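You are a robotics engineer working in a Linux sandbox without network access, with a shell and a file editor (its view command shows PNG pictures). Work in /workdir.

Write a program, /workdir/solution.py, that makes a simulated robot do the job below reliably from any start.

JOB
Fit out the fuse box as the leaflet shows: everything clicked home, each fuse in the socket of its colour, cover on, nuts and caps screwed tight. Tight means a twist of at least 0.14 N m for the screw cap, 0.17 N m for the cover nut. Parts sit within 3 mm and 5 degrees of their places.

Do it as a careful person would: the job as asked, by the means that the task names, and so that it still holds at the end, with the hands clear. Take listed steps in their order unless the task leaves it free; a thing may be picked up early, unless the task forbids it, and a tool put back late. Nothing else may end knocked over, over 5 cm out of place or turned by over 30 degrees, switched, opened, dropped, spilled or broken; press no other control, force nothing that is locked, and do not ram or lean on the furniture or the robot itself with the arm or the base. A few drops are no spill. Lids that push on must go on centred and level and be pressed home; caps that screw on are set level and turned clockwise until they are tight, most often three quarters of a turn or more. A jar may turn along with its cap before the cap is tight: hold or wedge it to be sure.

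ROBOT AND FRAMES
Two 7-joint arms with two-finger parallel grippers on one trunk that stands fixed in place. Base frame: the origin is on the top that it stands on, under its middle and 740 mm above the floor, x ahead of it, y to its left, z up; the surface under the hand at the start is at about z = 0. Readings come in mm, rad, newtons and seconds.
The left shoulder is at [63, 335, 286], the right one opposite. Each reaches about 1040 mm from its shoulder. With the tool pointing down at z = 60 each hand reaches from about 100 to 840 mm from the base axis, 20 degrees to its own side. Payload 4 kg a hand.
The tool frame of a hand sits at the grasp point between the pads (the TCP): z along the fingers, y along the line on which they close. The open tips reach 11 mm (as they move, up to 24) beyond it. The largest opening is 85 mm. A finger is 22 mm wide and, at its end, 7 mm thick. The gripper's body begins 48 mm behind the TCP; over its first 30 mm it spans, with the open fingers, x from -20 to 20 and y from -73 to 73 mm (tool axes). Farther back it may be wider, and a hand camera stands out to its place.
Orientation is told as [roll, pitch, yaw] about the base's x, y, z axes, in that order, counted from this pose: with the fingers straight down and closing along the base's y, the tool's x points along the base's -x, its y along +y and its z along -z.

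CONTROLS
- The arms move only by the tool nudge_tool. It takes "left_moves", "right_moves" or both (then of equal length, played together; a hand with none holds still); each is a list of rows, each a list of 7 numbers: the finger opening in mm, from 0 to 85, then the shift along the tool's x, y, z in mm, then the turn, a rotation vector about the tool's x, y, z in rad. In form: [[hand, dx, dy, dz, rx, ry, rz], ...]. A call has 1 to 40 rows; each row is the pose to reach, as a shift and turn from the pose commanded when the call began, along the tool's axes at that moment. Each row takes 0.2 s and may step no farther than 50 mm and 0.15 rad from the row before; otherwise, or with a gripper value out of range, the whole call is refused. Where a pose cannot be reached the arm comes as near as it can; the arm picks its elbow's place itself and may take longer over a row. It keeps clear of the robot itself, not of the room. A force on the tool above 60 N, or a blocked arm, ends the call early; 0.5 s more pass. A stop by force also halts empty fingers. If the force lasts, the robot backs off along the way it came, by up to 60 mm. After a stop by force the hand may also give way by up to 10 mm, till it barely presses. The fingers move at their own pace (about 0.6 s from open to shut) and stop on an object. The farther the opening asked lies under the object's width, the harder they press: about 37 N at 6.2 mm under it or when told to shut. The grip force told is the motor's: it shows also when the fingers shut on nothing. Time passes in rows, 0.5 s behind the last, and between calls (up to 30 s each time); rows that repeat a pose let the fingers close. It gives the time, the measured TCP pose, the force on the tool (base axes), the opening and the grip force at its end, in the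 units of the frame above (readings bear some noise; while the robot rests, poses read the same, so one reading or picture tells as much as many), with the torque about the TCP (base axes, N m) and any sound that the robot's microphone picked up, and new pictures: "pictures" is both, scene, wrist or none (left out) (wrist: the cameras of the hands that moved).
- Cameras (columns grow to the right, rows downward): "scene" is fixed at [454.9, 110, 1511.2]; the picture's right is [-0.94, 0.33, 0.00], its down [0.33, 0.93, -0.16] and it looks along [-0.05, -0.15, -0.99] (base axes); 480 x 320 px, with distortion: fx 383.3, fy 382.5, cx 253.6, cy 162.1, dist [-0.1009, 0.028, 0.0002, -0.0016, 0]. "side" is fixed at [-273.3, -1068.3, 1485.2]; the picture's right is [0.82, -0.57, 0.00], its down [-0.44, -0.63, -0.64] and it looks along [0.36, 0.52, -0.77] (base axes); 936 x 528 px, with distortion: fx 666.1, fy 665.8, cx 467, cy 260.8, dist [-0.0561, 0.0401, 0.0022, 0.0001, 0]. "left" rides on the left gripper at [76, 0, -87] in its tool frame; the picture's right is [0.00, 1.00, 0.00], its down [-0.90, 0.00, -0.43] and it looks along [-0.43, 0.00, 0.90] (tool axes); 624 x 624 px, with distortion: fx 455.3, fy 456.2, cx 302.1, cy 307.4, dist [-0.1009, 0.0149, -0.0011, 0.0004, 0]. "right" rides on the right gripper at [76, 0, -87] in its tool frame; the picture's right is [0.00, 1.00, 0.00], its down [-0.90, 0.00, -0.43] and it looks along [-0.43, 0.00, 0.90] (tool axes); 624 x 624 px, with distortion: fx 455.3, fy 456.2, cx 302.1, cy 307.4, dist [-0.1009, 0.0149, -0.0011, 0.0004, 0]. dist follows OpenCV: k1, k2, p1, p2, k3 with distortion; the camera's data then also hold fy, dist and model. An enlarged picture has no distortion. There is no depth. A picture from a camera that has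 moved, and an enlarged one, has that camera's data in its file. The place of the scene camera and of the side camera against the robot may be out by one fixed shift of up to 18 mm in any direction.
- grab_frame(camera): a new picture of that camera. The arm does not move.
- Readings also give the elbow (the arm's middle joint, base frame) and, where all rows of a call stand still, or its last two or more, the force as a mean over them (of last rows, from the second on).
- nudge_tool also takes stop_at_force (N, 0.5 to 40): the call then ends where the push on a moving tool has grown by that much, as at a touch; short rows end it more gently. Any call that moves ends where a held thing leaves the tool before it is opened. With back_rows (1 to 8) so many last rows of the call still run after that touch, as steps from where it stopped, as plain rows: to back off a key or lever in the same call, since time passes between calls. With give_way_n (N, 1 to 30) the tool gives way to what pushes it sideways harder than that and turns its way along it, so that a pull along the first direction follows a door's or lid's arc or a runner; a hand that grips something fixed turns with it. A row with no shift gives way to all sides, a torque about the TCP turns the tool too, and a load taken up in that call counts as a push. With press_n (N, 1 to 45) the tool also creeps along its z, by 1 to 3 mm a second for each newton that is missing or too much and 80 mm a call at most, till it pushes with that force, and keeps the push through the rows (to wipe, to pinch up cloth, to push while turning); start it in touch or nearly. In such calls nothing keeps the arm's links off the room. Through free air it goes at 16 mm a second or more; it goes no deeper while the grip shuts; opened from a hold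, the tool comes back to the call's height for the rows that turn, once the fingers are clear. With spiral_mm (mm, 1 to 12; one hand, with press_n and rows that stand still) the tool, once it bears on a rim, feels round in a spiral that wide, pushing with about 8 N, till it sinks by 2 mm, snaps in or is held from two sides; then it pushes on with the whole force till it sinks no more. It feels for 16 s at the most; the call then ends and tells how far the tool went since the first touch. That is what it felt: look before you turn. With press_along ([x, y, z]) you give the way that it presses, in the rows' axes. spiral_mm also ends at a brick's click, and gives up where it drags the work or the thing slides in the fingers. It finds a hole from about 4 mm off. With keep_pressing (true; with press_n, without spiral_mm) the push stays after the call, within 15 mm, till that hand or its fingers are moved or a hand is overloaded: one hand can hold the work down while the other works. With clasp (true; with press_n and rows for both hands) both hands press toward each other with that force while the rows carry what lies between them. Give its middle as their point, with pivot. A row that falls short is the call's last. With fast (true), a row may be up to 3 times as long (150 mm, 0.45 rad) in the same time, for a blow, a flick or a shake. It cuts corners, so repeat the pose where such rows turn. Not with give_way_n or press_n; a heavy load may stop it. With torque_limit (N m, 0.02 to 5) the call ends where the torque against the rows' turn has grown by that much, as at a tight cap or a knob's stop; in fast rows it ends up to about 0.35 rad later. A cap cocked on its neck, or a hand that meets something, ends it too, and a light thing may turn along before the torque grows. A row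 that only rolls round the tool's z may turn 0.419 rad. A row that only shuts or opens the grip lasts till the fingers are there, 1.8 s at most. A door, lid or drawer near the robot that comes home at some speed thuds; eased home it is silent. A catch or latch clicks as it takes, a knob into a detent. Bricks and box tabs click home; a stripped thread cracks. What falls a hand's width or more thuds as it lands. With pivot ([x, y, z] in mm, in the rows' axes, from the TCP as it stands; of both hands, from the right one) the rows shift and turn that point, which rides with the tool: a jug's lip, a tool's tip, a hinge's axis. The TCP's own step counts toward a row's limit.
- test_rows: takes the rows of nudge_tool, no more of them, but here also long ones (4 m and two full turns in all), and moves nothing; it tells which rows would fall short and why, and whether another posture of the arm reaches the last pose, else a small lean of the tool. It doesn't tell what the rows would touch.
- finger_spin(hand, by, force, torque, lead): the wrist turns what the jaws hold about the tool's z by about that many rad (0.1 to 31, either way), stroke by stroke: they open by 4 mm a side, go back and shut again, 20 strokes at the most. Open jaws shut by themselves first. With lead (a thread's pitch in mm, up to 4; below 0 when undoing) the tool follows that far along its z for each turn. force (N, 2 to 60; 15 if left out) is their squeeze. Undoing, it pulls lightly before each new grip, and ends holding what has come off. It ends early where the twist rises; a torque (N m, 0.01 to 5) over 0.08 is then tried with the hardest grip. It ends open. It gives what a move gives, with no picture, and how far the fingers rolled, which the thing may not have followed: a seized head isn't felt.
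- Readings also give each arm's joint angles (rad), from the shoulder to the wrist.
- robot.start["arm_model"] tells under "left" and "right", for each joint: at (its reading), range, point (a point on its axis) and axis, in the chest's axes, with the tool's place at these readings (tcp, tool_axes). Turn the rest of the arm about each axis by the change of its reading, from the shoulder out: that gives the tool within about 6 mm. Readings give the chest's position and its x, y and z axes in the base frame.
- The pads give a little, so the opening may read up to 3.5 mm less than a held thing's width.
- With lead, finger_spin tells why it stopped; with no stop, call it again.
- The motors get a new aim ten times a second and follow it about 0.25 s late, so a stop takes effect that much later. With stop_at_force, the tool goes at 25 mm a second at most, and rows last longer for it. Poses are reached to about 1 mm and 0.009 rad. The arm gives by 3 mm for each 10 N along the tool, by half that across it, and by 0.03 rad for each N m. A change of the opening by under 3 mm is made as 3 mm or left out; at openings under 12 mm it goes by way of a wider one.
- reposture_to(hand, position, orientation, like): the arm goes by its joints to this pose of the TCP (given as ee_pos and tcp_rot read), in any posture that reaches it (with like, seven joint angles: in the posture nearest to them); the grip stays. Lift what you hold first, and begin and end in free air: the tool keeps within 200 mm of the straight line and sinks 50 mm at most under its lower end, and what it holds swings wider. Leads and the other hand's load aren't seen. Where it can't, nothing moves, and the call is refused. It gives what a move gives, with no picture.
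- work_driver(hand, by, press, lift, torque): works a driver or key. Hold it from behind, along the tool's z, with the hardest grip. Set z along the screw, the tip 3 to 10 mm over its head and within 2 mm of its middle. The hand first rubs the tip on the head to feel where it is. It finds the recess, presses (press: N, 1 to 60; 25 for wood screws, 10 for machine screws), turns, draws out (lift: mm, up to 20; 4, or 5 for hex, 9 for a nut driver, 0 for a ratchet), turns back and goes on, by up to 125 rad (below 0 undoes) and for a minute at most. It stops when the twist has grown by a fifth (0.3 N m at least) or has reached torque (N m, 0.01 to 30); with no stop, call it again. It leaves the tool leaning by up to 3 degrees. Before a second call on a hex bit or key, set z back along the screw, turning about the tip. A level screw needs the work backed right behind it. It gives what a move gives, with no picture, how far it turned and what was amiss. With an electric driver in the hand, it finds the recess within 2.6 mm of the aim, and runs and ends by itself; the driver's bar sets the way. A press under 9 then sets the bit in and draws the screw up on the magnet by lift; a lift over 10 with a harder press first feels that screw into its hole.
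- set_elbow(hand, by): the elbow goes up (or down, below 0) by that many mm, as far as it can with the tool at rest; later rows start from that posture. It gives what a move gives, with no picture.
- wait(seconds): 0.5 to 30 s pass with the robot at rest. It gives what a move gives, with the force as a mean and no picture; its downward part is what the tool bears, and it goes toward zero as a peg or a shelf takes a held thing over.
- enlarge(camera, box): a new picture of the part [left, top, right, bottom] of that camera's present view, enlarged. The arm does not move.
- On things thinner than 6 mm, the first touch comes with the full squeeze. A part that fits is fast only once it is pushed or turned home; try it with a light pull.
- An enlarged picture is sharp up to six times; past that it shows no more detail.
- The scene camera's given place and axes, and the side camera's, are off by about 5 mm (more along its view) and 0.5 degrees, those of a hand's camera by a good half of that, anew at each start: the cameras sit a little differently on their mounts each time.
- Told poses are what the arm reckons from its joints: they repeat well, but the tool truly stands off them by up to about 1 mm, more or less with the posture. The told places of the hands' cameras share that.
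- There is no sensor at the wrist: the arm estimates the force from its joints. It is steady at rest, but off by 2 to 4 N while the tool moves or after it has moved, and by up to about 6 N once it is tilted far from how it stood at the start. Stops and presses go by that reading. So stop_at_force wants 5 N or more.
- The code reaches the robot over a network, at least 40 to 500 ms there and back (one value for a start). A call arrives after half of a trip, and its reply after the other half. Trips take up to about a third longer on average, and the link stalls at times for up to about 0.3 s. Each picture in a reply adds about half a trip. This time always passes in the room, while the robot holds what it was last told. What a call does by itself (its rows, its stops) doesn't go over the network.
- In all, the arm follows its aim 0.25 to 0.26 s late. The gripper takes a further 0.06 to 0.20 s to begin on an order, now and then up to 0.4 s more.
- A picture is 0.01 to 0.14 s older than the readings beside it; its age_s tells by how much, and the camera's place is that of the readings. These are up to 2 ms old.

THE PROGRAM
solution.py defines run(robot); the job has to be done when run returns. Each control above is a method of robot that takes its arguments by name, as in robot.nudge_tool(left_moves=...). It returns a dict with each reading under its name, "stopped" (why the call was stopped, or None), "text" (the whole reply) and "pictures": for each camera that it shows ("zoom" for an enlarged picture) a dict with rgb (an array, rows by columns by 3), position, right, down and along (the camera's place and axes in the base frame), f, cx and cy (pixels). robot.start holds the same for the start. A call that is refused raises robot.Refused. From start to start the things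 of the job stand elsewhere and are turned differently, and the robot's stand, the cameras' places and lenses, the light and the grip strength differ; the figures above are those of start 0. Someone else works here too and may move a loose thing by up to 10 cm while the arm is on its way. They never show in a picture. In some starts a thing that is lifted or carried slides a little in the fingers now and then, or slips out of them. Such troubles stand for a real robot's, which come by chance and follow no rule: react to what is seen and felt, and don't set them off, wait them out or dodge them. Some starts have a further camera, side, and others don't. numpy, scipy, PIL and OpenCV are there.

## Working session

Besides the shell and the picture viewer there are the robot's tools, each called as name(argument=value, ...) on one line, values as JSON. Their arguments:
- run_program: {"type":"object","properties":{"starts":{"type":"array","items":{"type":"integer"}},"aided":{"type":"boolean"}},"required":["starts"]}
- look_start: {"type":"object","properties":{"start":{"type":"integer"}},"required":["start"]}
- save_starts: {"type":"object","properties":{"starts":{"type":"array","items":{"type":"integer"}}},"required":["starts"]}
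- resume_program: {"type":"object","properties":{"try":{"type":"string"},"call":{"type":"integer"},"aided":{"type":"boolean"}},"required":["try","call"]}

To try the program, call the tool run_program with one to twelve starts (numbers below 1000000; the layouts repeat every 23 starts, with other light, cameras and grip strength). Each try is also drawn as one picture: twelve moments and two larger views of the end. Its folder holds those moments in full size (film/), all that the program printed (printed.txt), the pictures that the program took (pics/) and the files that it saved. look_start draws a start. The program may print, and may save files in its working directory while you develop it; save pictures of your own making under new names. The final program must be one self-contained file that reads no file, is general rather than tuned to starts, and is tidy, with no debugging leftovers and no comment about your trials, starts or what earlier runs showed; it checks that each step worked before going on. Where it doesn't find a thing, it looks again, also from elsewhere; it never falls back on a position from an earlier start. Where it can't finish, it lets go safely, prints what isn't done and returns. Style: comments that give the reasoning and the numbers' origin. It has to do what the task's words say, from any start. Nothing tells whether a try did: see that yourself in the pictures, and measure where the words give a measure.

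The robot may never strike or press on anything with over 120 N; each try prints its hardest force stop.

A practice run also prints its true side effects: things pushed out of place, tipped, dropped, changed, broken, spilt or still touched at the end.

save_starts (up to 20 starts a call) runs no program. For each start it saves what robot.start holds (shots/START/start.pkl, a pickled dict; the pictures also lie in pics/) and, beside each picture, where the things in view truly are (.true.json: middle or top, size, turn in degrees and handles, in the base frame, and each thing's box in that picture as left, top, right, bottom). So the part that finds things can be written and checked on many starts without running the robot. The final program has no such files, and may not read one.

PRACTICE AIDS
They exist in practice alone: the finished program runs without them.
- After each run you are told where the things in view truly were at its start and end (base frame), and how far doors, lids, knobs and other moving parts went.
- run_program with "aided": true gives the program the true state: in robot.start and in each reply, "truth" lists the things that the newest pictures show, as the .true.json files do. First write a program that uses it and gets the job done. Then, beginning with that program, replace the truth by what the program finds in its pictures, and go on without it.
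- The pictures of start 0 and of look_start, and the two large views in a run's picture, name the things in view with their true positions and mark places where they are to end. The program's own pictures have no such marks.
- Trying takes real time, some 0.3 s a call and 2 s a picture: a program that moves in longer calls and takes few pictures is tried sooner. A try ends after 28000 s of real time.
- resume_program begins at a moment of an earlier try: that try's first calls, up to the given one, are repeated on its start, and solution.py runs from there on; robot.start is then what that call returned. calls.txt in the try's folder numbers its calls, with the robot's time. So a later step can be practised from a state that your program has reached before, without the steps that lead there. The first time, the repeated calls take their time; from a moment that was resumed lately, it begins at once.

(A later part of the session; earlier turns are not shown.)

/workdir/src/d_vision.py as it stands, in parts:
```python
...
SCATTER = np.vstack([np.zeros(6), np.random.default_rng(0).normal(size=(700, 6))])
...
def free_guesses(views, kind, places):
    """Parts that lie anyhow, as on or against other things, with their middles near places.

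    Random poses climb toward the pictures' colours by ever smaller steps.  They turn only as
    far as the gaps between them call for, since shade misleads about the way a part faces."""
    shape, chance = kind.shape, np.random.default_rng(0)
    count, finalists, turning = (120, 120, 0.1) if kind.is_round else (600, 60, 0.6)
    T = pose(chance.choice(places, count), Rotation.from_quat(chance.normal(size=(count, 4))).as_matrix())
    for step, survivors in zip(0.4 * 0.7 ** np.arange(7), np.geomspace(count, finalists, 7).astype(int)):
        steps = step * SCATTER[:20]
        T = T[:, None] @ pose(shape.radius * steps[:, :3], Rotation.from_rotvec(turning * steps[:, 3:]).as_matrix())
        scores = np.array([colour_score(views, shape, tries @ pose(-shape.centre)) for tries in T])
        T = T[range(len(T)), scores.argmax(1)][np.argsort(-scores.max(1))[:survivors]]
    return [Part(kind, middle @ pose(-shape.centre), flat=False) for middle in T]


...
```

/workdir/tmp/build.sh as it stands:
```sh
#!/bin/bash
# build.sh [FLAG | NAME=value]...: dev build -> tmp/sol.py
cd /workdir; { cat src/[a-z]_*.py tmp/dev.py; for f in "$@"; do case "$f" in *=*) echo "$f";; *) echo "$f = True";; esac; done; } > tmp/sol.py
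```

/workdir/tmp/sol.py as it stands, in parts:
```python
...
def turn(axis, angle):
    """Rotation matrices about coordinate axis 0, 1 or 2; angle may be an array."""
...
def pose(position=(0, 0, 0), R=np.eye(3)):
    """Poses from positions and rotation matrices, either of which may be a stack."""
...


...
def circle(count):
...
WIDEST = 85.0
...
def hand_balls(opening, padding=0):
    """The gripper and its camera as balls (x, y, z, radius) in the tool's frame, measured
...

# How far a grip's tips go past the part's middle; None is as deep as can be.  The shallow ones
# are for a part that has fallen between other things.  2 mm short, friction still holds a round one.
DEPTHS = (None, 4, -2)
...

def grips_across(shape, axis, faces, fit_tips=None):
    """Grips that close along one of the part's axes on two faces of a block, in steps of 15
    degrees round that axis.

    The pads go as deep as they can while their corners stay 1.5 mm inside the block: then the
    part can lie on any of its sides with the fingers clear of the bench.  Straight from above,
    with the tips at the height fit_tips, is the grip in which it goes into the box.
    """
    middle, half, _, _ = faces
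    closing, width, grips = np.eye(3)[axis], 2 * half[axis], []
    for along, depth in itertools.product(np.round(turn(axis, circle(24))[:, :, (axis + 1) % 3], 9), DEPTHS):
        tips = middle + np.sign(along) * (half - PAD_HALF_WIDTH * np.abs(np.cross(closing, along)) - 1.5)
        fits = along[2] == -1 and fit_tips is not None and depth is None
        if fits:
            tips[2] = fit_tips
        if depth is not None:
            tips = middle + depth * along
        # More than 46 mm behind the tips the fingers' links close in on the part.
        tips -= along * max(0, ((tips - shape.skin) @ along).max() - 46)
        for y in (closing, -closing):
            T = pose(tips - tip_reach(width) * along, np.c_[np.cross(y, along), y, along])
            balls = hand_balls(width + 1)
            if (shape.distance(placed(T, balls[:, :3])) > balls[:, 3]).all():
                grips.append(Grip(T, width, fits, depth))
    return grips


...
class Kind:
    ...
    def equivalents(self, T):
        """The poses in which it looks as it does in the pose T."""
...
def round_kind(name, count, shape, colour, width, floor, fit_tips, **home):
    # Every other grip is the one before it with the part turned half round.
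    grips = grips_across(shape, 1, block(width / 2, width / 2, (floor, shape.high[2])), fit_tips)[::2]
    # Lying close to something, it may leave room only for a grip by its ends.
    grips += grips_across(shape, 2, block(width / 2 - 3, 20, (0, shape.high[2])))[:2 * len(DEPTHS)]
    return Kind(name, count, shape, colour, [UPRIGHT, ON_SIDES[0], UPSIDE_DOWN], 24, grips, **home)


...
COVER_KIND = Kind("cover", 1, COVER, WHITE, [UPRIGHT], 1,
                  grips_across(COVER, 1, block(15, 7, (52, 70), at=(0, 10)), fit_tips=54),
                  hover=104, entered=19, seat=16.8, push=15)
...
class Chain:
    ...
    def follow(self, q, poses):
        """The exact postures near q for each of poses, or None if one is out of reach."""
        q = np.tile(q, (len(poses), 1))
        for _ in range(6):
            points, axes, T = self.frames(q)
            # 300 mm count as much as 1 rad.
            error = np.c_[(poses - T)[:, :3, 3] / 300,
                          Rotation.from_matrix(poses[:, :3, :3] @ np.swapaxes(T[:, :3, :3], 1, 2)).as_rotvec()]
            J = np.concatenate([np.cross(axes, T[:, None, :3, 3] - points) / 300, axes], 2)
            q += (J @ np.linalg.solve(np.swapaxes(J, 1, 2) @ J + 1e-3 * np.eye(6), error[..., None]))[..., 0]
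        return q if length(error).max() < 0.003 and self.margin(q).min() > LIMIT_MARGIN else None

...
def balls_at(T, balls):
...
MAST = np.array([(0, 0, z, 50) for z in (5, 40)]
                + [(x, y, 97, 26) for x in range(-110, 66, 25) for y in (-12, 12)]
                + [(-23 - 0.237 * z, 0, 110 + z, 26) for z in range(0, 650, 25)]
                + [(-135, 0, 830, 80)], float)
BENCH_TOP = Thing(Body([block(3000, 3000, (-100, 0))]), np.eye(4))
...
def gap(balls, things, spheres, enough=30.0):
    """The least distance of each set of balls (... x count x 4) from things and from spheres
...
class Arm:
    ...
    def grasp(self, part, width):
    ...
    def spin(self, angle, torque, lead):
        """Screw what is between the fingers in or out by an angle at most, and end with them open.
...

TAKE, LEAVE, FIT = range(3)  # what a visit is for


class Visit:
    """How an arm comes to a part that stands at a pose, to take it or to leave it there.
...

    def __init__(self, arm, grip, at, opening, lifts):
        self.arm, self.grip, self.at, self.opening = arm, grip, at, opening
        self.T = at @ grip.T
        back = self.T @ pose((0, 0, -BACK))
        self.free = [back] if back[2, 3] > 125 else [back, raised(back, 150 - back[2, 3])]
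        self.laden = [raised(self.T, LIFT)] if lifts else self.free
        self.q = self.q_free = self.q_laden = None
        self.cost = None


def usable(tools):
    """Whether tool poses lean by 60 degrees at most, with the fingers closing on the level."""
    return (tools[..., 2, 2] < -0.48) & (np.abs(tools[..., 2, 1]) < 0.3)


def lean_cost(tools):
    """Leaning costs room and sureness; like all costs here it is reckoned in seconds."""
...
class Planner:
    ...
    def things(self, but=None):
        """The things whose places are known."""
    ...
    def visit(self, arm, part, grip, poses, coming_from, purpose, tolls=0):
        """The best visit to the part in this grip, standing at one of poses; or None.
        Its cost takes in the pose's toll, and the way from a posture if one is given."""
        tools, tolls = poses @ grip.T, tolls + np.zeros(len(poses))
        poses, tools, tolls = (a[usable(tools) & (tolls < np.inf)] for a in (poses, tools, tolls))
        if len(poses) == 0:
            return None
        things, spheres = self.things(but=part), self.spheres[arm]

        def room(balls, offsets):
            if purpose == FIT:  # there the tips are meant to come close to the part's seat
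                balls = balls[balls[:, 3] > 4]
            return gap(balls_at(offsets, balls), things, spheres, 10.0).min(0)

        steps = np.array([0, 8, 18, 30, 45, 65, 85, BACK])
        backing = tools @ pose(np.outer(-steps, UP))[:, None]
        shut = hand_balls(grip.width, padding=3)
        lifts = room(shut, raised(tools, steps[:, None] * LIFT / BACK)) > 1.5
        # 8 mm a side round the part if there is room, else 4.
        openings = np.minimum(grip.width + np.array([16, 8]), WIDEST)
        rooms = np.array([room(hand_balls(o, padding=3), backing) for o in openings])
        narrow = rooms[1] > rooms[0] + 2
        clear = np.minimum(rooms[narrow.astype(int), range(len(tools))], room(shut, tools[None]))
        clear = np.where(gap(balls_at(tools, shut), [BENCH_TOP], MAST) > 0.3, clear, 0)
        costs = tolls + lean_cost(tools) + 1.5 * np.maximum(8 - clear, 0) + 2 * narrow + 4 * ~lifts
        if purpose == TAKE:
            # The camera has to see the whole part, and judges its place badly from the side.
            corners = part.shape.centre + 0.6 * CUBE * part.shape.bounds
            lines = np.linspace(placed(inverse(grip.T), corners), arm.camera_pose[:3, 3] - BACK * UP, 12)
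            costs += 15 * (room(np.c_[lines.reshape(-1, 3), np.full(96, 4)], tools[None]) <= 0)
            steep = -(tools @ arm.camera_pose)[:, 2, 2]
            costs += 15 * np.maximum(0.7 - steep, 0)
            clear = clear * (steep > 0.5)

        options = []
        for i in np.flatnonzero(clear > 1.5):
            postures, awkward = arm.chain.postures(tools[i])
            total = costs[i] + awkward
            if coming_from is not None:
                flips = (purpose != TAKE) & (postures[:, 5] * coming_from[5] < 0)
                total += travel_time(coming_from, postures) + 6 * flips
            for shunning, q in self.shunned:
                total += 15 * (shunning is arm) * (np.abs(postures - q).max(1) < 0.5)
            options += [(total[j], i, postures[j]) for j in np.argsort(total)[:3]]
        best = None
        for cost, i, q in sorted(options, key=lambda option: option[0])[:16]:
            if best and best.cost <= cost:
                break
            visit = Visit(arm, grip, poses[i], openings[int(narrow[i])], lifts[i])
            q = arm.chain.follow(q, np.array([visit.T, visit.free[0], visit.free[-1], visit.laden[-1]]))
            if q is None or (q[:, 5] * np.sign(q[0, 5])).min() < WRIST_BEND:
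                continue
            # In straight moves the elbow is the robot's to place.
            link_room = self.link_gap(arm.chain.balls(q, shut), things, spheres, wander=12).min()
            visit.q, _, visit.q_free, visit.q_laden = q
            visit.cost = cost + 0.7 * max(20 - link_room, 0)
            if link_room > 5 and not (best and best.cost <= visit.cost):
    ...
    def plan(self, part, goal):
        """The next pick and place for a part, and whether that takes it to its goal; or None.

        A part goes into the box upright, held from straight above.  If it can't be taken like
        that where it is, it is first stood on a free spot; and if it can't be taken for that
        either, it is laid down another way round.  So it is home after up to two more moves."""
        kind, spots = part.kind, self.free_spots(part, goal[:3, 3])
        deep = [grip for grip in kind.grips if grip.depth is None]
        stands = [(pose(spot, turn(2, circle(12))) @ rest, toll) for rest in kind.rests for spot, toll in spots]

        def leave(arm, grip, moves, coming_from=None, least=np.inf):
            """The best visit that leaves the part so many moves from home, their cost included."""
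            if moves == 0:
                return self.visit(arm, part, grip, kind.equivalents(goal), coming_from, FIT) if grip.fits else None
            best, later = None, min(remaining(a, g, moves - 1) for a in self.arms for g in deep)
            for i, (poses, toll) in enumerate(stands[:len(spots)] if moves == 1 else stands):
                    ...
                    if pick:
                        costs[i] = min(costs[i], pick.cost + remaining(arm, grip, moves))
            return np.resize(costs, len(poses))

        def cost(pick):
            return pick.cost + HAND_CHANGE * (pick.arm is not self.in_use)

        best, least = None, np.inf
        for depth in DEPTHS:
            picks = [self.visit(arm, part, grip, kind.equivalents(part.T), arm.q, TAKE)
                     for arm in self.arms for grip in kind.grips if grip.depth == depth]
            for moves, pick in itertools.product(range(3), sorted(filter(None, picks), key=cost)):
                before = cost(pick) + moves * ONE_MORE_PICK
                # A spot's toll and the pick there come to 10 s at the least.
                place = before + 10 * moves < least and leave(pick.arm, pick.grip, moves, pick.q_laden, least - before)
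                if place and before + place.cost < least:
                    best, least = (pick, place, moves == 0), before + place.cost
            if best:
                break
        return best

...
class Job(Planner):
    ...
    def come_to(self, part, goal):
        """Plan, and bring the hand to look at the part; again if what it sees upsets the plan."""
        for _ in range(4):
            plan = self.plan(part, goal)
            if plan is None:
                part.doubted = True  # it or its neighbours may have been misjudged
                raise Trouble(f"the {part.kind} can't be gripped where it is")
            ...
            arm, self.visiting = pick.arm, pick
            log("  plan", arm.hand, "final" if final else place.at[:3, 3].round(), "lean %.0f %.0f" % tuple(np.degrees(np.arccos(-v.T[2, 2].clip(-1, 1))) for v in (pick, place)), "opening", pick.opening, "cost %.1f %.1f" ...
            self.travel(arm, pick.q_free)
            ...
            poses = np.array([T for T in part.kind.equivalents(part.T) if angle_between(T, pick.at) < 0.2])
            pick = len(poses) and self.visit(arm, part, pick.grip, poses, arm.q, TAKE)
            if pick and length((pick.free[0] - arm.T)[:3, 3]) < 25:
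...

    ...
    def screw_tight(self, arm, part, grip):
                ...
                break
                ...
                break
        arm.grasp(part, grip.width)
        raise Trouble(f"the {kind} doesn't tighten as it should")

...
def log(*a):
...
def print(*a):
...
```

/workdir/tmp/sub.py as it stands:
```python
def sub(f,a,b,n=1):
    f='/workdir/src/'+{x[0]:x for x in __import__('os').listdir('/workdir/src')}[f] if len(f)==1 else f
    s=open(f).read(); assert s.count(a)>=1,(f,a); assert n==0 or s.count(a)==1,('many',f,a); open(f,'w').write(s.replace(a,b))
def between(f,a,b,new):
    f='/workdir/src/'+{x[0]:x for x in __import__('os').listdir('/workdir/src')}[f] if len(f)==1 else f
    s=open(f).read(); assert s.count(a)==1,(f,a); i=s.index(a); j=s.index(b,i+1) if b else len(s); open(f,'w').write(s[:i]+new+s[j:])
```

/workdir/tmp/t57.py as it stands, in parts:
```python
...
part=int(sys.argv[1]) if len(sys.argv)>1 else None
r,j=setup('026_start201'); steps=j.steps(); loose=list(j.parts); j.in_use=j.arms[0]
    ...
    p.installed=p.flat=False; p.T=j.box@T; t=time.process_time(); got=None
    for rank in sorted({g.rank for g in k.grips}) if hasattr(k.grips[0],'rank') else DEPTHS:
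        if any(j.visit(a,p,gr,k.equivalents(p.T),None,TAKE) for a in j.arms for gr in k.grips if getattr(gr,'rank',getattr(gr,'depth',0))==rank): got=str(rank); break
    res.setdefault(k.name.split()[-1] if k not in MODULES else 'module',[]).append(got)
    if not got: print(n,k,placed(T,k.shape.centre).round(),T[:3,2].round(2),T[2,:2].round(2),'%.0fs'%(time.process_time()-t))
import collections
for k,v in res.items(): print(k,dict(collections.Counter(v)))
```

```bash
cd /workdir/tmp; python - <<'E'
from sub import *
between('c',"# How far a grip's tips go past","def grips_across",'''# Holds from the best to the last resort: how far the tips go past the part's middle (None is
# as deep as can be), and how far the pads sit to one side.  The later ones are for a part that
# has fallen between other things.  2 mm short, friction still holds a round one.
HOLDS = [(None, 0), (4, 0), (-2, 0), (4, 7), (4, -7), (-2, 7), (-2, -7)]


class Grip:
    """A way to hold a part: the tool's pose in the part's frame, and the opening there."""

    def __init__(self, T, width, fits=False, hold=HOLDS[0]):
        self.T, self.width, self.hold = T, width, hold
        self.fits = fits  # whether the part can be put into the box in this grip


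''')
sub('c','''    for along, depth in itertools.product(np.round(turn(axis, circle(24))[:, :, (axis + 1) % 3], 9), DEPTHS):
''','''    for along, (depth, aside) in itertools.product(np.round(turn(axis, circle(24))[:, :, (axis + 1) % 3], 9), HOLDS):
''')
sub('c','tips = middle + depth * along\n','tips = middle + depth * along + aside * np.cross(closing, along)\n')
sub('c','Grip(T, width, fits, depth)','Grip(T, width, fits, (depth, aside))')
sub('c','len(DEPTHS)','len(HOLDS)')
sub('h','if grip.depth is None]','if grip.hold == HOLDS[0]]')
sub('h','for depth in DEPTHS:','for hold in HOLDS:')
sub('h','if grip.depth == depth]','if grip.hold == hold]')
sub('t57.py','''    for rank in sorted({g.rank for g in k.grips}) if hasattr(k.grips[0],'rank') else DEPTHS:
        if any(j.visit(a,p,gr,k.equivalents(p.T),None,TAKE) for a in j.arms for gr in k.grips if getattr(gr,'rank',getattr(gr,'depth',0))==rank): got=str(rank); break
''','''    for rank,hold in enumerate(HOLDS):
        if any(j.visit(a,p,gr,k.equivalents(p.T),None,TAKE) for a in j.arms for gr in k.grips if gr.hold==hold): got=str(rank); break
''')
sub('t57.py',"    if not got: print(n,","    if not got: __import__('builtins').print(n,")
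sub('t57.py',"for k,v in res.items(): print(","for k,v in res.items(): __import__('builtins').print(")
E
bash build.sh; time python -c "import sol; print([(k.name,len(k.grips)) for k in sol.KINDS])"; time (python t57.py 0 > a.txt & python t57.py 1 > b.txt; wait); cat a.txt b.txt
```

```text
[('grommet', 182), ('earth bar', 692), ('neutral bar', 692), ('main switch', 802), ('earth-leakage breaker', 802), ('timer', 802), ('bell transformer', 802), ('green fuse', 182), ('red fuse', 182), ('blue fuse', 182), ('yellow fuse', 182), ('cover', 154), ('nut', 182), ('cap', 182)]
16 yellow fuse [95. -5. 26.] [ 0.99 -0.11 -0.  ] [ 0.85 -0.52] 2s
20 grommet [-25.  30.  28.] [ 0.75 -0.13 -0.65] [0.74 0.13] 1s
32 timer [-59.   9.  67.] [-0.26  0.42 -0.87] [ 0.44 -0.21] 0s
34 grommet [-1. 52. 42.] [ 0.22 -0.08 -0.97] [ 0.17 -0.16] 4s
42 grommet [79. 28. 28.] [ 0.3  -0.95 -0.02] [0.98 0.19] 1s
46 grommet [35. 28. 28.] [-0.57 -0.82 -0.03] [0.83 0.56] 1s
50 grommet [34. 31. 28.] [-0.75 -0.11 -0.65] [0.42 0.63] 1s
84 grommet [-20.  30.  28.] [ 0.5   0.56 -0.66] [-0.37 -0.65] 1s
88 earth bar [ 72. -84.  26.] [-0.   -0.97 -0.25] [-0.96  0.08] 1s
90 neutral bar [-105. -110.   19.] [ 0.02 -0.93 -0.38] [-0.93  0.  ] 1s
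96 yellow fuse [92.  0. 26.] [-0.97  0.24 -0.  ] [-0.38  0.93] 2s
98 bell transformer [ 85. -22.  51.] [-0.03  0.85 -0.53] [-0.83 -0.2 ] 0s
module {'0': 6, None: 2, '2': 1, '1': 1}
cap {'0': 4, '2': 3, '1': 2}
bar {'2': 2, '0': 2, None: 2}
grommet {'1': 3, '2': 5, '5': 1, None: 6, '0': 3, '3': 1}
nut {'0': 4}
fuse {None: 2, '1': 1, '0': 4}
9 yellow fuse [83. 13. 26.] [ 0.15 -0.99  0.  ] [0.92 0.39] 2s
15 grommet [-83.  20.  28.] [0.98 0.2  0.03] [-0.83  0.55] 1s
49 grommet [-80.  26.  28.] [ 0.01  1.   -0.01] [-0.5  -0.86] 2s
51 timer [62. -2. 48.] [ 0.13 -0.92 -0.36] [-0.91  0.22] 0s
53 timer [  18. -114.   50.] [ 0.58  0.64 -0.5 ] [0.48 0.72] 0s
63 grommet [84. 24. 30.] [-0.12 -0.75  0.64] [-0.12 -0.76] 1s
65 green fuse [-32.  18.  26.] [0.08 1.   0.  ] [0.17 0.99] 2s
67 grommet [ 1. 36. 31.] [ 0.79 -0.59 -0.17] [-0.92 -0.35] 1s
83 timer [ 28. -15.  51.] [ 0.02  0.25 -0.97] [ 0.   -0.25] 1s
107 bell transformer [ 89. -10.  61.] [ 0.62 -0.46 -0.64] [ 0.57 -0.52] 0s
grommet {'0': 4, '3': 1, '2': 10, None: 4, '1': 3}
bar {'0': 1}
fuse {None: 2, '1': 2, '2': 1, '5': 1}
cap {'0': 3, '1': 7}
module {'1': 2, '3': 1, '0': 7, None: 4}
nut {'0': 2}
real	0m1.985s
user	0m1.978s
sys	0m0.188s

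real	0m30.085s
user	0m57.480s
sys	0m0.422s
```

```bash
cd /workdir/tmp; cp sol.py sol_keep.py; t() { (python t57.py 0 > a.txt & python t57.py 1 > b.txt; wait); cat a.txt b.txt | grep -v "{" | awk '{printf "%s%s ", $1, substr($2,1,2)} END{print "  total", NR}'; }
sed -i 's/(np.abs(tools\[..., 2, 1\]) < 0.3)/(np.abs(tools[..., 2, 1]) < 0.65)/' sol.py; t
sed -i 's/grip.width + np.array(\[16, 8\])/grip.width + np.array([16, 3])/' sol.py; t
sed -i 's/clear > 1.5/clear > 0.2/' sol.py; t; cat a.txt b.txt | grep -v "{"; cp sol_keep.py sol.py
```

```text
16ye 32ti 34gr 42gr 46gr 50gr 84gr 88ea 96ye 9ye 49gr 65gr 83ti   total 13
16ye 32ti 34gr 42gr 46gr 50gr 88ea 96ye 9ye 65gr   total 10
16ye 32ti 34gr 96ye 9ye 65gr   total 6
16 yellow fuse [95. -5. 26.] [ 0.99 -0.11 -0.  ] [ 0.85 -0.52] 3s
32 timer [-59.   9.  67.] [-0.26  0.42 -0.87] [ 0.44 -0.21] 0s
34 grommet [-1. 52. 42.] [ 0.22 -0.08 -0.97] [ 0.17 -0.16] 4s
96 yellow fuse [92.  0. 26.] [-0.97  0.24 -0.  ] [-0.38  0.93] 4s
9 yellow fuse [83. 13. 26.] [ 0.15 -0.99  0.  ] [0.92 0.39] 4s
65 green fuse [-32.  18.  26.] [0.08 1.   0.  ] [0.17 0.99] 4s
```

```bash
cd /workdir; python - <<'E'
import re,collections
for n in (201,203,206,208):
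    t=open(f'runs/026_start{n}/log.txt').read()
    for s in t.split('STEP ')[1:]:
        P=[re.sub(r'.*?: (the )?','',l.split('PRINT ')[1],1) for l in s.split('\n') if 'PRINT' in l and 'END' not in l and 'Not done' not in l and 'Trace' not in l]
        kind=s.split(' real')[0]; P=[p.replace(kind,'').strip()[:38] for p in P]
        if P: print(n,kind,'FAILED' if 'FAILED' in s else 'ok',dict(collections.Counter(P)))
E
```

```text
201 grommet ok {'dropped on purpose': 1}
201 grommet FAILED {'dropped on purpose': 1, "can't be gripped where it is": 10}
201 earth bar ok {'dropped on purpose': 1}
201 main switch ok {'dropped on purpose': 1}
201 earth-leakage breaker ok {"isn't where it was": 2, 'dropped on purpose': 1}
201 blue fuse FAILED {'dropped on purpose': 1, "can't be gripped where it is": 11}
201 nut FAILED {'dropped on purpose': 1, "can't be gripped where it is": 11}
201 nut FAILED {"can't be gripped where it is": 12}
203 grommet ok {'slipped out of the fingers': 1}
203 grommet ok {'dropped on purpose': 1}
203 grommet ok {'dropped on purpose': 1}
203 earth bar ok {'left hand fell short of its aim (None)': 1, 'dropped on purpose': 1}
203 neutral bar ok {'slipped out of the fingers': 1, 'dropped on purpose': 1}
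203 earth-leakage breaker ok {'dropped on purpose': 1, 'slipped out of the fingers': 1, "isn't where it was": 1}
203 bell transformer ok {'dropped on purpose': 1}
203 yellow fuse ok {'dropped on purpose': 1, "can't be gripped where it is": 1}
203 cover FAILED {'dropped on purpose': 1, 'no  is to be found': 10, "can't be gripped where it is": 1}
203 nut FAILED {'right hand fell short of its aim (None': 4, "doesn't go in": 2, "can't be gripped where it is": 6}
203 nut FAILED {"can't be gripped where it is": 12}
203 cap ok {"isn't where it was": 3, 'dropped on purpose': 1, "doesn't tighten as it should": 1}
206 grommet ok {'dropped on purpose': 1}
206 grommet ok {'dropped on purpose': 1, "can't be gripped where it is": 1}
206 neutral bar ok {'left hand fell short of its aim (None)': 2}
206 main switch ok {'dropped on purpose': 1}
206 earth-leakage breaker ok {'dropped on purpose': 1}
206 timer ok {'dropped on purpose': 1}
206 green fuse ok {'dropped on purpose': 1, "can't be gripped where it is": 1}
206 blue fuse ok {'dropped on purpose': 1}
206 cover FAILED {'dropped on purpose': 1, "can't be gripped where it is": 9, 'no  is to be found': 2}
206 nut ok {'dropped on purpose': 1}
206 nut FAILED {'no  is to be found': 10, "can't be gripped where it is": 2}
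206 cap ok {'right hand fell short of its aim (None': 1, "doesn't go in": 1}
208 grommet ok {'has been moved': 1, 'dropped on purpose': 1, 'fingers shut to 0.0 mm on a  of 25.0 m': 1}
208 grommet FAILED {'no  is to be found': 12}
208 earth bar ok {'dropped on purpose': 1}
208 neutral bar FAILED {'dropped on purpose': 1, "can't be gripped where it is": 9}
208 main switch ok {'slipped out of the fingers': 1, 'dropped on purpose': 1}
208 timer FAILED {'dropped on purpose': 1, "can't be gripped where it is": 10}
208 bell transformer FAILED {"can't be gripped where it is": 12}<stdin>:5: DeprecationWarning: 'count' is passed as positional argument
```

```bash
cd /workdir/tmp; python - <<'E'
from sub import *
sub('h','''TAKE, LEAVE, FIT = range(3)  # what a visit is for
''','''# What a visit is for.  RESCUE is to take a part from a tight place, with next to no margins.
TAKE, RESCUE, LEAVE, FIT = range(4)
''')
sub('h','''    def __init__(self, arm, grip, at, opening, lifts):
        self.arm, self.grip, self.at, self.opening = arm, grip, at, opening
''','''    def __init__(self, arm, grip, at, purpose, opening, lifts):
        self.arm, self.grip, self.at, self.purpose, self.opening = arm, grip, at, purpose, opening
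''')
sub('h','''def usable(tools):
    """Whether tool poses lean by 60 degrees at most, with the fingers closing on the level."""
    return (tools[..., 2, 2] < -0.48) & (np.abs(tools[..., 2, 1]) < 0.3)


''','')
sub('h','''        poses, tools, tolls = (a[usable(tools) & (tolls < np.inf)] for a in (poses, tools, tolls))
''','''        taking, bold = purpose in (TAKE, RESCUE), purpose == RESCUE
        # The hand leans by 60 degrees at most, and its fingers close within 17 (or 40) of the level.
        usable = (tools[:, 2, 2] < -0.48) & (np.abs(tools[:, 2, 1]) < (0.65 if bold else 0.3)) & (tolls < np.inf)
        poses, tools, tolls = poses[usable], tools[usable], tolls[usable]
''')
between('h','        # 8 mm a side round the part if there is room, else 4.','            # The camera has to see the whole part','''        # 8 mm a side round the part if there is room, else 4, or if need be 1.5.
        openings = np.minimum(grip.width + np.array([16, 8, 3] if bold else [16, 8]), WIDEST)
        rooms = np.minimum([room(hand_balls(o, padding=3), backing) for o in openings], room(shut, tools[None]))
        rooms *= gap(balls_at(tools, shut), [BENCH_TOP], MAST) > 0.3
        cramped = 1.5 * np.maximum(8 - rooms, 0) + 10 * np.maximum(1.5 - rooms, 0) + [[0], [2], [10]][:len(openings)]
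        cramped[rooms <= (0.2 if bold else 1.5)] = np.inf
        costs = tolls + lean_cost(tools) + cramped.min(0) + 4 * ~lifts + grip.doubt
        if taking:
''')
sub('h','''            costs += 15 * np.maximum(0.7 - steep, 0)
            clear = clear * (steep > 0.5)
''','''            costs += np.where(steep > 0.5, 15 * np.maximum(0.7 - steep, 0), np.inf)
''')
sub('h','np.flatnonzero(clear > 1.5)','np.flatnonzero(costs < np.inf)')
sub('h','flips = (purpose != TAKE) & (','flips = (not taking) & (')
sub('h','Visit(arm, grip, poses[i], openings[int(narrow[i])], lifts[i])','Visit(arm, grip, poses[i], purpose, openings[cramped[:, i].argmin()], lifts[i])')
sub('h','if grip.hold == HOLDS[0]]','if not grip.doubt]')
between('h','        for hold in HOLDS:','                before = cost(pick)','''        for purpose, grips in ((TAKE, deep), (RESCUE, kind.grips)):
            picks = [self.visit(arm, part, grip, kind.equivalents(part.T), arm.q, purpose)
                     for arm in self.arms for grip in grips]
            for moves, pick in itertools.product(range(3), sorted(filter(None, picks), key=cost)[:24]):
''')
sub('i','pick.grip, poses, arm.q, TAKE)','pick.grip, poses, arm.q, pick.purpose)')
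sub('i','''"opening", pick.opening,''','''"opening", pick.opening, "RESCUE %s" % pick.grip.doubt if pick.purpose == RESCUE else "",''')
between('c',"# Holds from the best to the last resort","def grips_across",'''# Ways to hold: how far the tips go past the part's middle (None is as deep as can be), how
# far the pads sit to one side, and the doubt that this casts, as a cost.  All but the first are
# for a part that has fallen between other things.  2 mm short, friction still holds a round one.
HOLDS = [(None, 0, 0), (4, 0, 1), (-2, 0, 4), (4, 7, 3), (4, -7, 3), (-2, 7, 6), (-2, -7, 6)]


class Grip:
    """A way to hold a part: the tool's pose in the part's frame, and the opening there."""

    def __init__(self, T, width, fits=False, doubt=0):
        self.T, self.width, self.doubt = T, width, doubt
        self.fits = fits  # whether the part can be put into the box in this grip


''')
sub('c','''    for along, (depth, aside) in itertools.product(np.round(turn(axis, circle(24))[:, :, (axis + 1) % 3], 9), HOLDS):
''','''    directions = np.round(turn(axis, circle(24))[:, :, (axis + 1) % 3], 9)
    for along, (depth, aside, doubt) in itertools.product(directions, HOLDS):
''')
sub('c','Grip(T, width, fits, (depth, aside))','Grip(T, width, fits, doubt)')
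# cover guesses
between('d','    count, finalists, turning = ','        steps = step * SCATTER[:20]','''    count, finalists, turning = (120, 120, 0.1) if kind.is_round else (600, 60, 0.6)
    # The cover is too wide to fall over: it stays within some 25 degrees of the level.
    turns = chance.normal(size=(count, 4)) * ([0.1, 0.1, 1, 1] if kind is COVER_KIND else 1)
    T = pose(chance.choice(places, count), Rotation.from_quat(turns).as_matrix())
    rounds = 11 if kind is COVER_KIND else 7  # the last step is 1 to 3 mm
    for step, survivors in zip(0.4 * 0.7 ** np.arange(rounds), np.geomspace(count, finalists, rounds).astype(int)):
''')
# unscrew till it comes off
between('i','        for _ in range(4):\n            rolled -=','        arm.grasp(part, grip.width)','''        for _ in range(6):
            arm.spin(-30, 2 * kind.torque, kind.pitch)
            if arm.stopped:
                break
''')
sub('t57.py','''    for rank,hold in enumerate(HOLDS):
        if any(j.visit(a,p,gr,k.equivalents(p.T),None,TAKE) for a in j.arms for gr in k.grips if gr.hold==hold): got=str(rank); break
''','''    pl=j.plan(p,g); got=pl and str(pl[0].purpose); ts.append(round(time.process_time()-t))
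''')
sub('t57.py','res={}','res={}; ts=[]')
open('t57.py','a').write("__import__('builtins').print(sorted(ts))\n")
E
bash build.sh; time (python t57.py 0 > a.txt & python t57.py 1 > b.txt; wait); cat a.txt b.txt
```

```text
Still running in the background as job /tmp/bash_jobs.1000/559f3086bcf7 (pid 31735).
```

```bash
cat /tmp/bash_jobs.1000/559f3086bcf7/rc; cd /workdir/tmp; tail -n 30 a.txt b.txt; ps aux | grep t57 | head
```

```text
==> a.txt <==

==> b.txt <==
agent    31828  0.0  0.0   4320  2648 ?        S    17:58   0:00 grep t57cat: /tmp/bash_jobs.1000/559f3086bcf7/rc: No such file or directory
```

```bash
cd /workdir; wc -l src/*.py; cat tmp/build.sh; cat src/a_head.py src/b_shapes.py
```

```text
    91 src/a_head.py
   231 src/b_shapes.py
   176 src/c_hand.py
   464 src/d_vision.py
   106 src/e_chain.py
    64 src/f_room.py
   164 src/g_arm.py
   286 src/h_plan.py
   545 src/i_job.py
  2127 total
#!/bin/bash
# build.sh [FLAG | NAME=value]...: dev build -> tmp/sol.py
cd /workdir; { cat src/[a-z]_*.py tmp/dev.py; for f in "$@"; do case "$f" in *=*) echo "$f";; *) echo "$f = True";; esac; done; } > tmp/sol.py
"""Fit out the fuse box as its leaflet shows.

The hand cameras survey the bench and find the box and the twenty loose parts by matching
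models of them to the pictures.  Each part is then looked at again from close by, stood up
on a free spot if it lies on its side or is out of the right arm's reach, lined up over its
place in a picture that shows both, pressed or screwed home, and checked.

Units are mm, rad, N and s.  Poses are 4 x 4 matrices in the robot's base frame.
"""
import contextlib
import copy
import functools
import heapq
import itertools

import cv2
import numpy as np
from scipy.optimize import least_squares
from scipy.spatial.transform import Rotation

HANDS = ("left", "right")
UP = np.array([0.0, 0.0, 1.0])
CUBE = np.array(list(itertools.product((-1, 1), repeat=3)))
TOOL_DOWN = np.diag([-1.0, 1.0, -1.0])  # the tool's axes at roll = pitch = yaw = 0


# ------------------------------------------------------------------------------ geometry

def turn(axis, angle):
    """Rotation matrices about coordinate axis 0, 1 or 2; angle may be an array."""
    angle = np.asarray(angle, float)
    i, j = (axis + 1) % 3, (axis + 2) % 3
    R = np.zeros(angle.shape + (3, 3))
    R[..., axis, axis] = 1
    R[..., i, i] = R[..., j, j] = np.cos(angle)
    R[..., j, i] = np.sin(angle)
    R[..., i, j] = -np.sin(angle)
    return R


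def pose(position=(0, 0, 0), R=np.eye(3)):
    """Poses from positions and rotation matrices, either of which may be a stack."""
    position = np.asarray(position, float)
    T = np.zeros(np.broadcast_shapes(position.shape[:-1], R.shape[:-2]) + (4, 4))
    T[..., :3, :3], T[..., :3, 3], T[..., 3, 3] = R, position, 1
    return T


def inverse(T):
    return np.linalg.inv(T)


def placed(T, points):
    """Points of a body's own frame, in the frame in which it has the pose(s) T."""
    points = np.asarray(points, float)
    if points.ndim == 1:
        return T[..., :3, :3] @ points + T[..., :3, 3]
    return points @ np.swapaxes(T[..., :3, :3], -1, -2) + T[..., None, :3, 3]


def twisted(T, about, shift, rotvec):
    """T turned about a point and then shifted."""
    R = Rotation.from_rotvec(rotvec).as_matrix()
    return pose(about + shift - R @ about, R) @ T


def raised(T, height):
    return pose(np.multiply.outer(height, UP)) @ T


def angle_between(A, B):
    return Rotation.from_matrix(A[:3, :3].T @ B[:3, :3]).magnitude()


def length(v):
    return np.sqrt(np.einsum("...i,...i", v, v))


def unit(v):
    return v / length(v)[..., None]


def ramp(x, low, high):
    """0 below low, 1 above high, linear between."""
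    return np.clip((x - low) / (high - low), 0, 1)


def circle(count):
    return np.arange(count) * 2 * np.pi / count


# -------------------------------------------------------------------------------- shapes

# Colour classes.  TAN is yellowish or overexposed, BRASS may look like wood besides, and a
# HOLE in the cover is anything but white.
RED, GREEN, BLUE, YELLOW, TAN, WHITE, BLACK, BRASS, HOLE, ANY = range(10)
FILM = 0.1  # thickness given to labels and hole mouths, so that they count as solids


def span(size):
    """A (low, high) pair as it is, or a half width as the pair about zero."""
    return (-size, size) if np.isscalar(size) else size


def block(x, y, z, colour=ANY, at=(0, 0)):
    """A solid: its middle, its half sizes, its radii at bottom and top if it is round, and its colour."""
    low, high = np.array([span(x), span(y), z], float).T
    return (low + high) / 2 + [*at, 0], (high - low) / 2, np.zeros(2), colour


def drum(radius, z, colour=ANY, at=(0, 0)):
    """A cylinder, or a cone if radius is a pair."""
    middle, half, _, _ = block(np.max(radius), np.max(radius), z, colour, at)
    return middle, half, radius + np.zeros(2), colour


def lathe(colour, *profile):
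    """Drums for a round body, from its (radius, height) corners."""
    return [drum((r0, r1), (z0, z1), colour) for (r0, z0), (r1, z1) in itertools.pairwise(profile) if z1 > z0]


def film(z):
    return z, z + FILM


class Body:
    """A body made of upright blocks and drums."""

    def __init__(self, solids):
        self.solids = solids
        self.middle, self.half, self.radii, _ = map(np.array, zip(*solids))
        self.low, self.high = (self.middle - self.half).min(0), (self.middle + self.half).max(0)
        self.centre, self.bounds = (self.high + self.low) / 2, (self.high - self.low) / 2
        self.radius = length(self.bounds)

    def distance(self, points):
        """Signed distance of points from the body, negative inside."""
        d = points[..., None, :] - self.middle
        bottom, top = self.radii.T
        radius = bottom + (top - bottom) * ramp(d[..., 2] / self.half[:, 2], -1, 1)
        radial, d = np.hypot(d[..., 0], d[..., 1]) - radius, np.abs(d) - self.half
        dx, dy = np.where(top > 0, radial, d[..., 0]), np.where(top > 0, -1e6, d[..., 1])
        outside = np.sqrt(sum(np.maximum(v, 0) ** 2 for v in (dx, dy, d[..., 2])))
        return (outside + np.minimum(np.maximum(np.maximum(dx, dy), d[..., 2]), 0)).min(-1)

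    def corners(self):
        """For each solid, points whose convex hull it is."""
        ring = turn(2, circle(12))[:, :, 0]
        return [middle + (np.vstack([r * ring + z * half[2] * UP for r, z in zip(radii, (-1, 1))])
                          if radii[0] else half * CUBE) for middle, half, radii, _ in self.solids]


class Shape(Body):
    """A body with samples of its faces and edges, to be matched to pictures."""

    def __init__(self, solids):
        super().__init__(solids)
        self._sample_faces(self.radius / 6)  # a few hundred samples whatever the size
        self._sample_edges(min(self.radius / 12, 7))

    def _sample_faces(self, pitch):
        def cells(half):
            count = int(np.ceil(2 * half / pitch))
            return ((np.arange(count) + 0.5) * 2 / count - 1) * half

        rows = []  # position, normal, area, colour
        for middle, half, radii, colour in self.solids:
            for axis, side in itertools.product([2] if radii[0] else range(3), (-1, 1)):
                e = np.roll(np.eye(3), -axis, 0)
                a, b = e[1:] @ half
                grid = [(u, v) for u in cells(a) for v in cells(b)]
                rows += [[*(middle + side * half * e[0] + u * e[1] + v * e[2]), *(side * e[0]),
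                          4 * a * b / len(grid), colour]
                         for u, v in grid if not radii[0] or np.hypot(u, v) < radii[int(side > 0)]]
            if radii[0]:
                heights, slope = cells(half[2]), (radii[1] - radii[0]) / (2 * half[2])
                area = 4 * np.pi * radii.mean() * half[2] * np.hypot(1, slope) / (16 * len(heights))
                rows += [[*(middle + (radii.mean() + slope * z) * n + z * UP), *unit(n - slope * UP), area, colour]
                         for n in turn(2, circle(16))[:, :, 0] for z in heights]
        rows = np.array(rows)
        bare = self.distance(rows[:, :3] + rows[:, 3:6] * FILM / 2) > 0
        rows = rows[bare & (rows[:, 6] > pitch * FILM * 2)]
        self.skin, self.normal, self.area = rows[:, :3], rows[:, 3:6], rows[:, 6]
        self.skin_colour = rows[:, 7].astype(int)

    def _sample_edges(self, pitch):
        rows = []  # position, direction, a direction across
        for middle, half, radii, _ in self.solids:
            levels = (-1, 1) if half[2] > FILM else (1,)
            if radii[0]:
                for z in levels:
                    radius = radii[int(z > 0)]
                    rows += [[*(middle + radius * R[:, 0] + z * half[2] * UP), *R[:, 1], *UP]
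                             for R in turn(2, circle(max(12, int(2 * np.pi * radius / pitch))))]
                continue
            for axis in range(3):
                e = np.roll(np.eye(3), -axis, 0)
                count = int(2 * half[axis] / pitch)
                for u, v, i in itertools.product((-1, 1), (-1, 1), range(count)):
                    corner = u * e[1] + v * e[2] + ((i + 0.5) * 2 / count - 1) * e[0]
                    if axis == 2 or corner[2] in levels:
                        rows.append([*(middle + half * corner), *e[0], *e[1]])
        rows = np.unique(np.round(rows, 6), axis=0)
        # Where the body fills half of the way round, or all of it, there is no edge to be seen.
        across = np.stack([rows[:, 6:], np.cross(rows[:, 3:6], rows[:, 6:])], 1)
        probes = rows[:, None, :3] + 0.4 * FILM * turn(2, circle(24) + 0.1)[:, :2, 0] @ across
        filled = (self.distance(probes) < 0).mean(1)
        self.edges = rows[(np.abs(filled - 0.5) > 0.06) & (filled < 0.9), :6]
        self.edge_pitch = pitch

    def outline(self, eye):
        """Edge points and their directions, with the cylinders' contours as seen from eye."""
        rows = [self.edges]
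        for middle, half, radii, _ in self.solids:
            heights = np.arange(self.edge_pitch - half[2], half[2] - 1, self.edge_pitch)
            if radii[0] and radii[0] == radii[1] and len(heights):
                dx, dy, _ = eye - middle
                graze = np.arccos(min(1, half[0] / np.hypot(dx, dy)))
                for n in turn(2, np.arctan2(dy, dx) + np.array([-graze, graze]))[:, :, 0]:
                    points = middle + half[0] * n + heights[:, None] * UP
                    rows.append(np.c_[points, np.tile(UP, (len(heights), 1))])
        rows = np.vstack(rows)
        return rows[:, :3], rows[:, 3:]


class Thing:
    """A body or shape at a pose."""

    def __init__(self, shape, T):
        self.shape, self.T = shape, T

    @property
    def T(self):
        return self._T

    @T.setter
    def T(self, T):
        self._T, self.centre = T, placed(T, self.shape.centre)
        self.into_bounds = pose(-self.shape.centre) @ inverse(T)

    def distance(self, points, enough):
        """Distance of points from the thing; exact only where it is less than enough."""
        local = placed(self.into_bounds, points)
        d = length(np.maximum(np.abs(local) - self.shape.bounds, 0))
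        near = d < enough
        if near.any():
            d[near] = self.shape.distance(local[near] + self.shape.centre)
        return d


def things_near(things, points, reach):
    """Those of things whose bounds come within reach of the box that holds points."""
    if not things:
        return []
    points = points.reshape(-1, 3)
    low, high = points.min(0), points.max(0)
    frames, bounds = np.array([t.into_bounds for t in things]), np.array([t.shape.bounds for t in things])
    apart = np.abs(placed(frames, (low + high) / 2)) - np.abs(frames[:, :3, :3]) @ (high - low) / 2 - bounds
    return list(itertools.compress(things, length(np.maximum(apart, 0)) < reach))


# All sizes below were measured by fitting these models to close pictures from several sides
# and by touch.  The box's frame has its origin on the bench under the box's middle, x to the
# right and y toward the sockets, as in the leaflet's view from above.
FLOOR = 16.0
RAIL_Y = -50.0
SLOT_PITCH = 38.55
POCKET_X = 103.0
GROMMET_AT = [(x, 20) for x in (-58, 0, 58)]
SOCKET_AT = [(x, 66) for x in (-87, -29, 29, 87)]
STUD_AT = [(x, 18) for x in (-110, 110)]
LABEL_Y = 38.0  # the sockets' colour labels, on the floor and on the cover

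BOX = Shape(
    [block(144.7, 117.7, (0, 11)), block(126.2, 101.2, (11, FLOOR)),
     block(81.5, 17, (FLOOR, 22.8), at=(0, RAIL_Y))]
    + [block(1.2, 101.2, (FLOOR, 25), at=(x, 0)) for x in (-125, 125)]
    + [block(123.8, 1.2, (FLOOR, 25), at=(0, y)) for y in (-100, 100)]
    + [block(1, 9, (FLOOR, 24.7), at=(i * SLOT_PITCH, RAIL_Y + y)) for i in range(-2, 3) for y in (-31, 31)]
    + [s for x in (-POCKET_X, POCKET_X) for s in (
        block(9.66, 34.6, (FLOOR, 21.3), at=(x, RAIL_Y)),
        block(7.55, 32.5, film(21.3), at=(x, RAIL_Y)))]
    + [s for at in GROMMET_AT for s in (
        drum(12.2, (FLOOR, 21.7), at=at), drum(9.2, film(21.7), at=at))]
    + [s for at in SOCKET_AT for s in (
        block(21.75, 21.75, (FLOOR, 35.3), at=at), drum(18.07, (35.3, 71.7), at=at),
        drum(15.17, film(71.7), at=at), block(11, 4.5, film(FLOOR), at=(at[0], LABEL_Y)))]
    + [s for at in STUD_AT for s in (drum(6, (FLOOR, 65.8), at=at), drum(2.5, (65.8, 78.9), at=at))])

COVER = Shape(
    [block(130.5, 105.5, (0, 51.5), WHITE), block(35, 7, (51.5, 70), WHITE, (0, 10)),
     block(77.9, 23.5, film(51.5), HOLE, (0, RAIL_Y))]
    + [drum(19.2, film(51.5), HOLE, at) for at in SOCKET_AT]
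    + [drum(3.8, film(51.5), HOLE, at) for at in STUD_AT]
    + [block(9, 4, film(51.5), ANY, (x, LABEL_Y)) for x, _ in SOCKET_AT])

GROMMET = Shape(lathe(BLACK, (7.5, 0), (9, 2), (9, 6), (12.4, 6), (12.4, 17.2), (11.5, 18),
                      (8.5, 18), (8.5, 22), (5.5, 22), (5.5, 26)))
NUT = Shape(lathe(TAN, (7.6, 0), (7.6, 4.4), (12.2, 4.4), (12.2, 14), (11.7, 14.8))
            + [drum(3.9, film(z)) for z in (-FILM, 14.8)])
CAP = Shape([drum(13.9, (0, 10), YELLOW), *lathe(WHITE, (17, 10), (17, 31), (14.3, 34)),
             drum(12.3, film(-FILM)), drum(5.3, film(34))])


def fuse_shape(colour):
    return Shape([drum(6, (0, 5)), *lathe(colour, (6, 5), (10.5, 10.5), (10.5, 46.6), (8, 49)),
                  drum(7, (49, 50.1)), drum(4.4, film(50.1), colour)])


def bar_shape(colour):
    # The margins beside the brass are blocks of their own, so that they get samples.
    return Shape([block(x, 32, (0, 20), colour) for x in ((-7, -4.5), 4.5, (4.5, 7))]
                 + [block(4.5, 29, (20, 26.5), BRASS)]
                 + [drum(2.8, film(26.5), at=(0, y)) for y in range(-24, 25, 8)])


def module_shape(colour, front):
    """A rail module; its lever, knob or grille marks the front, toward -y."""
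    return Shape([block(18, (-41, -18.2), (0, 4.5), colour), block(18, (18.2, 41), (0, 4.5), colour),
                  block(18, 41, (4.5, 45), colour), block(18, 22.5, (45, 67), colour), *front])
```

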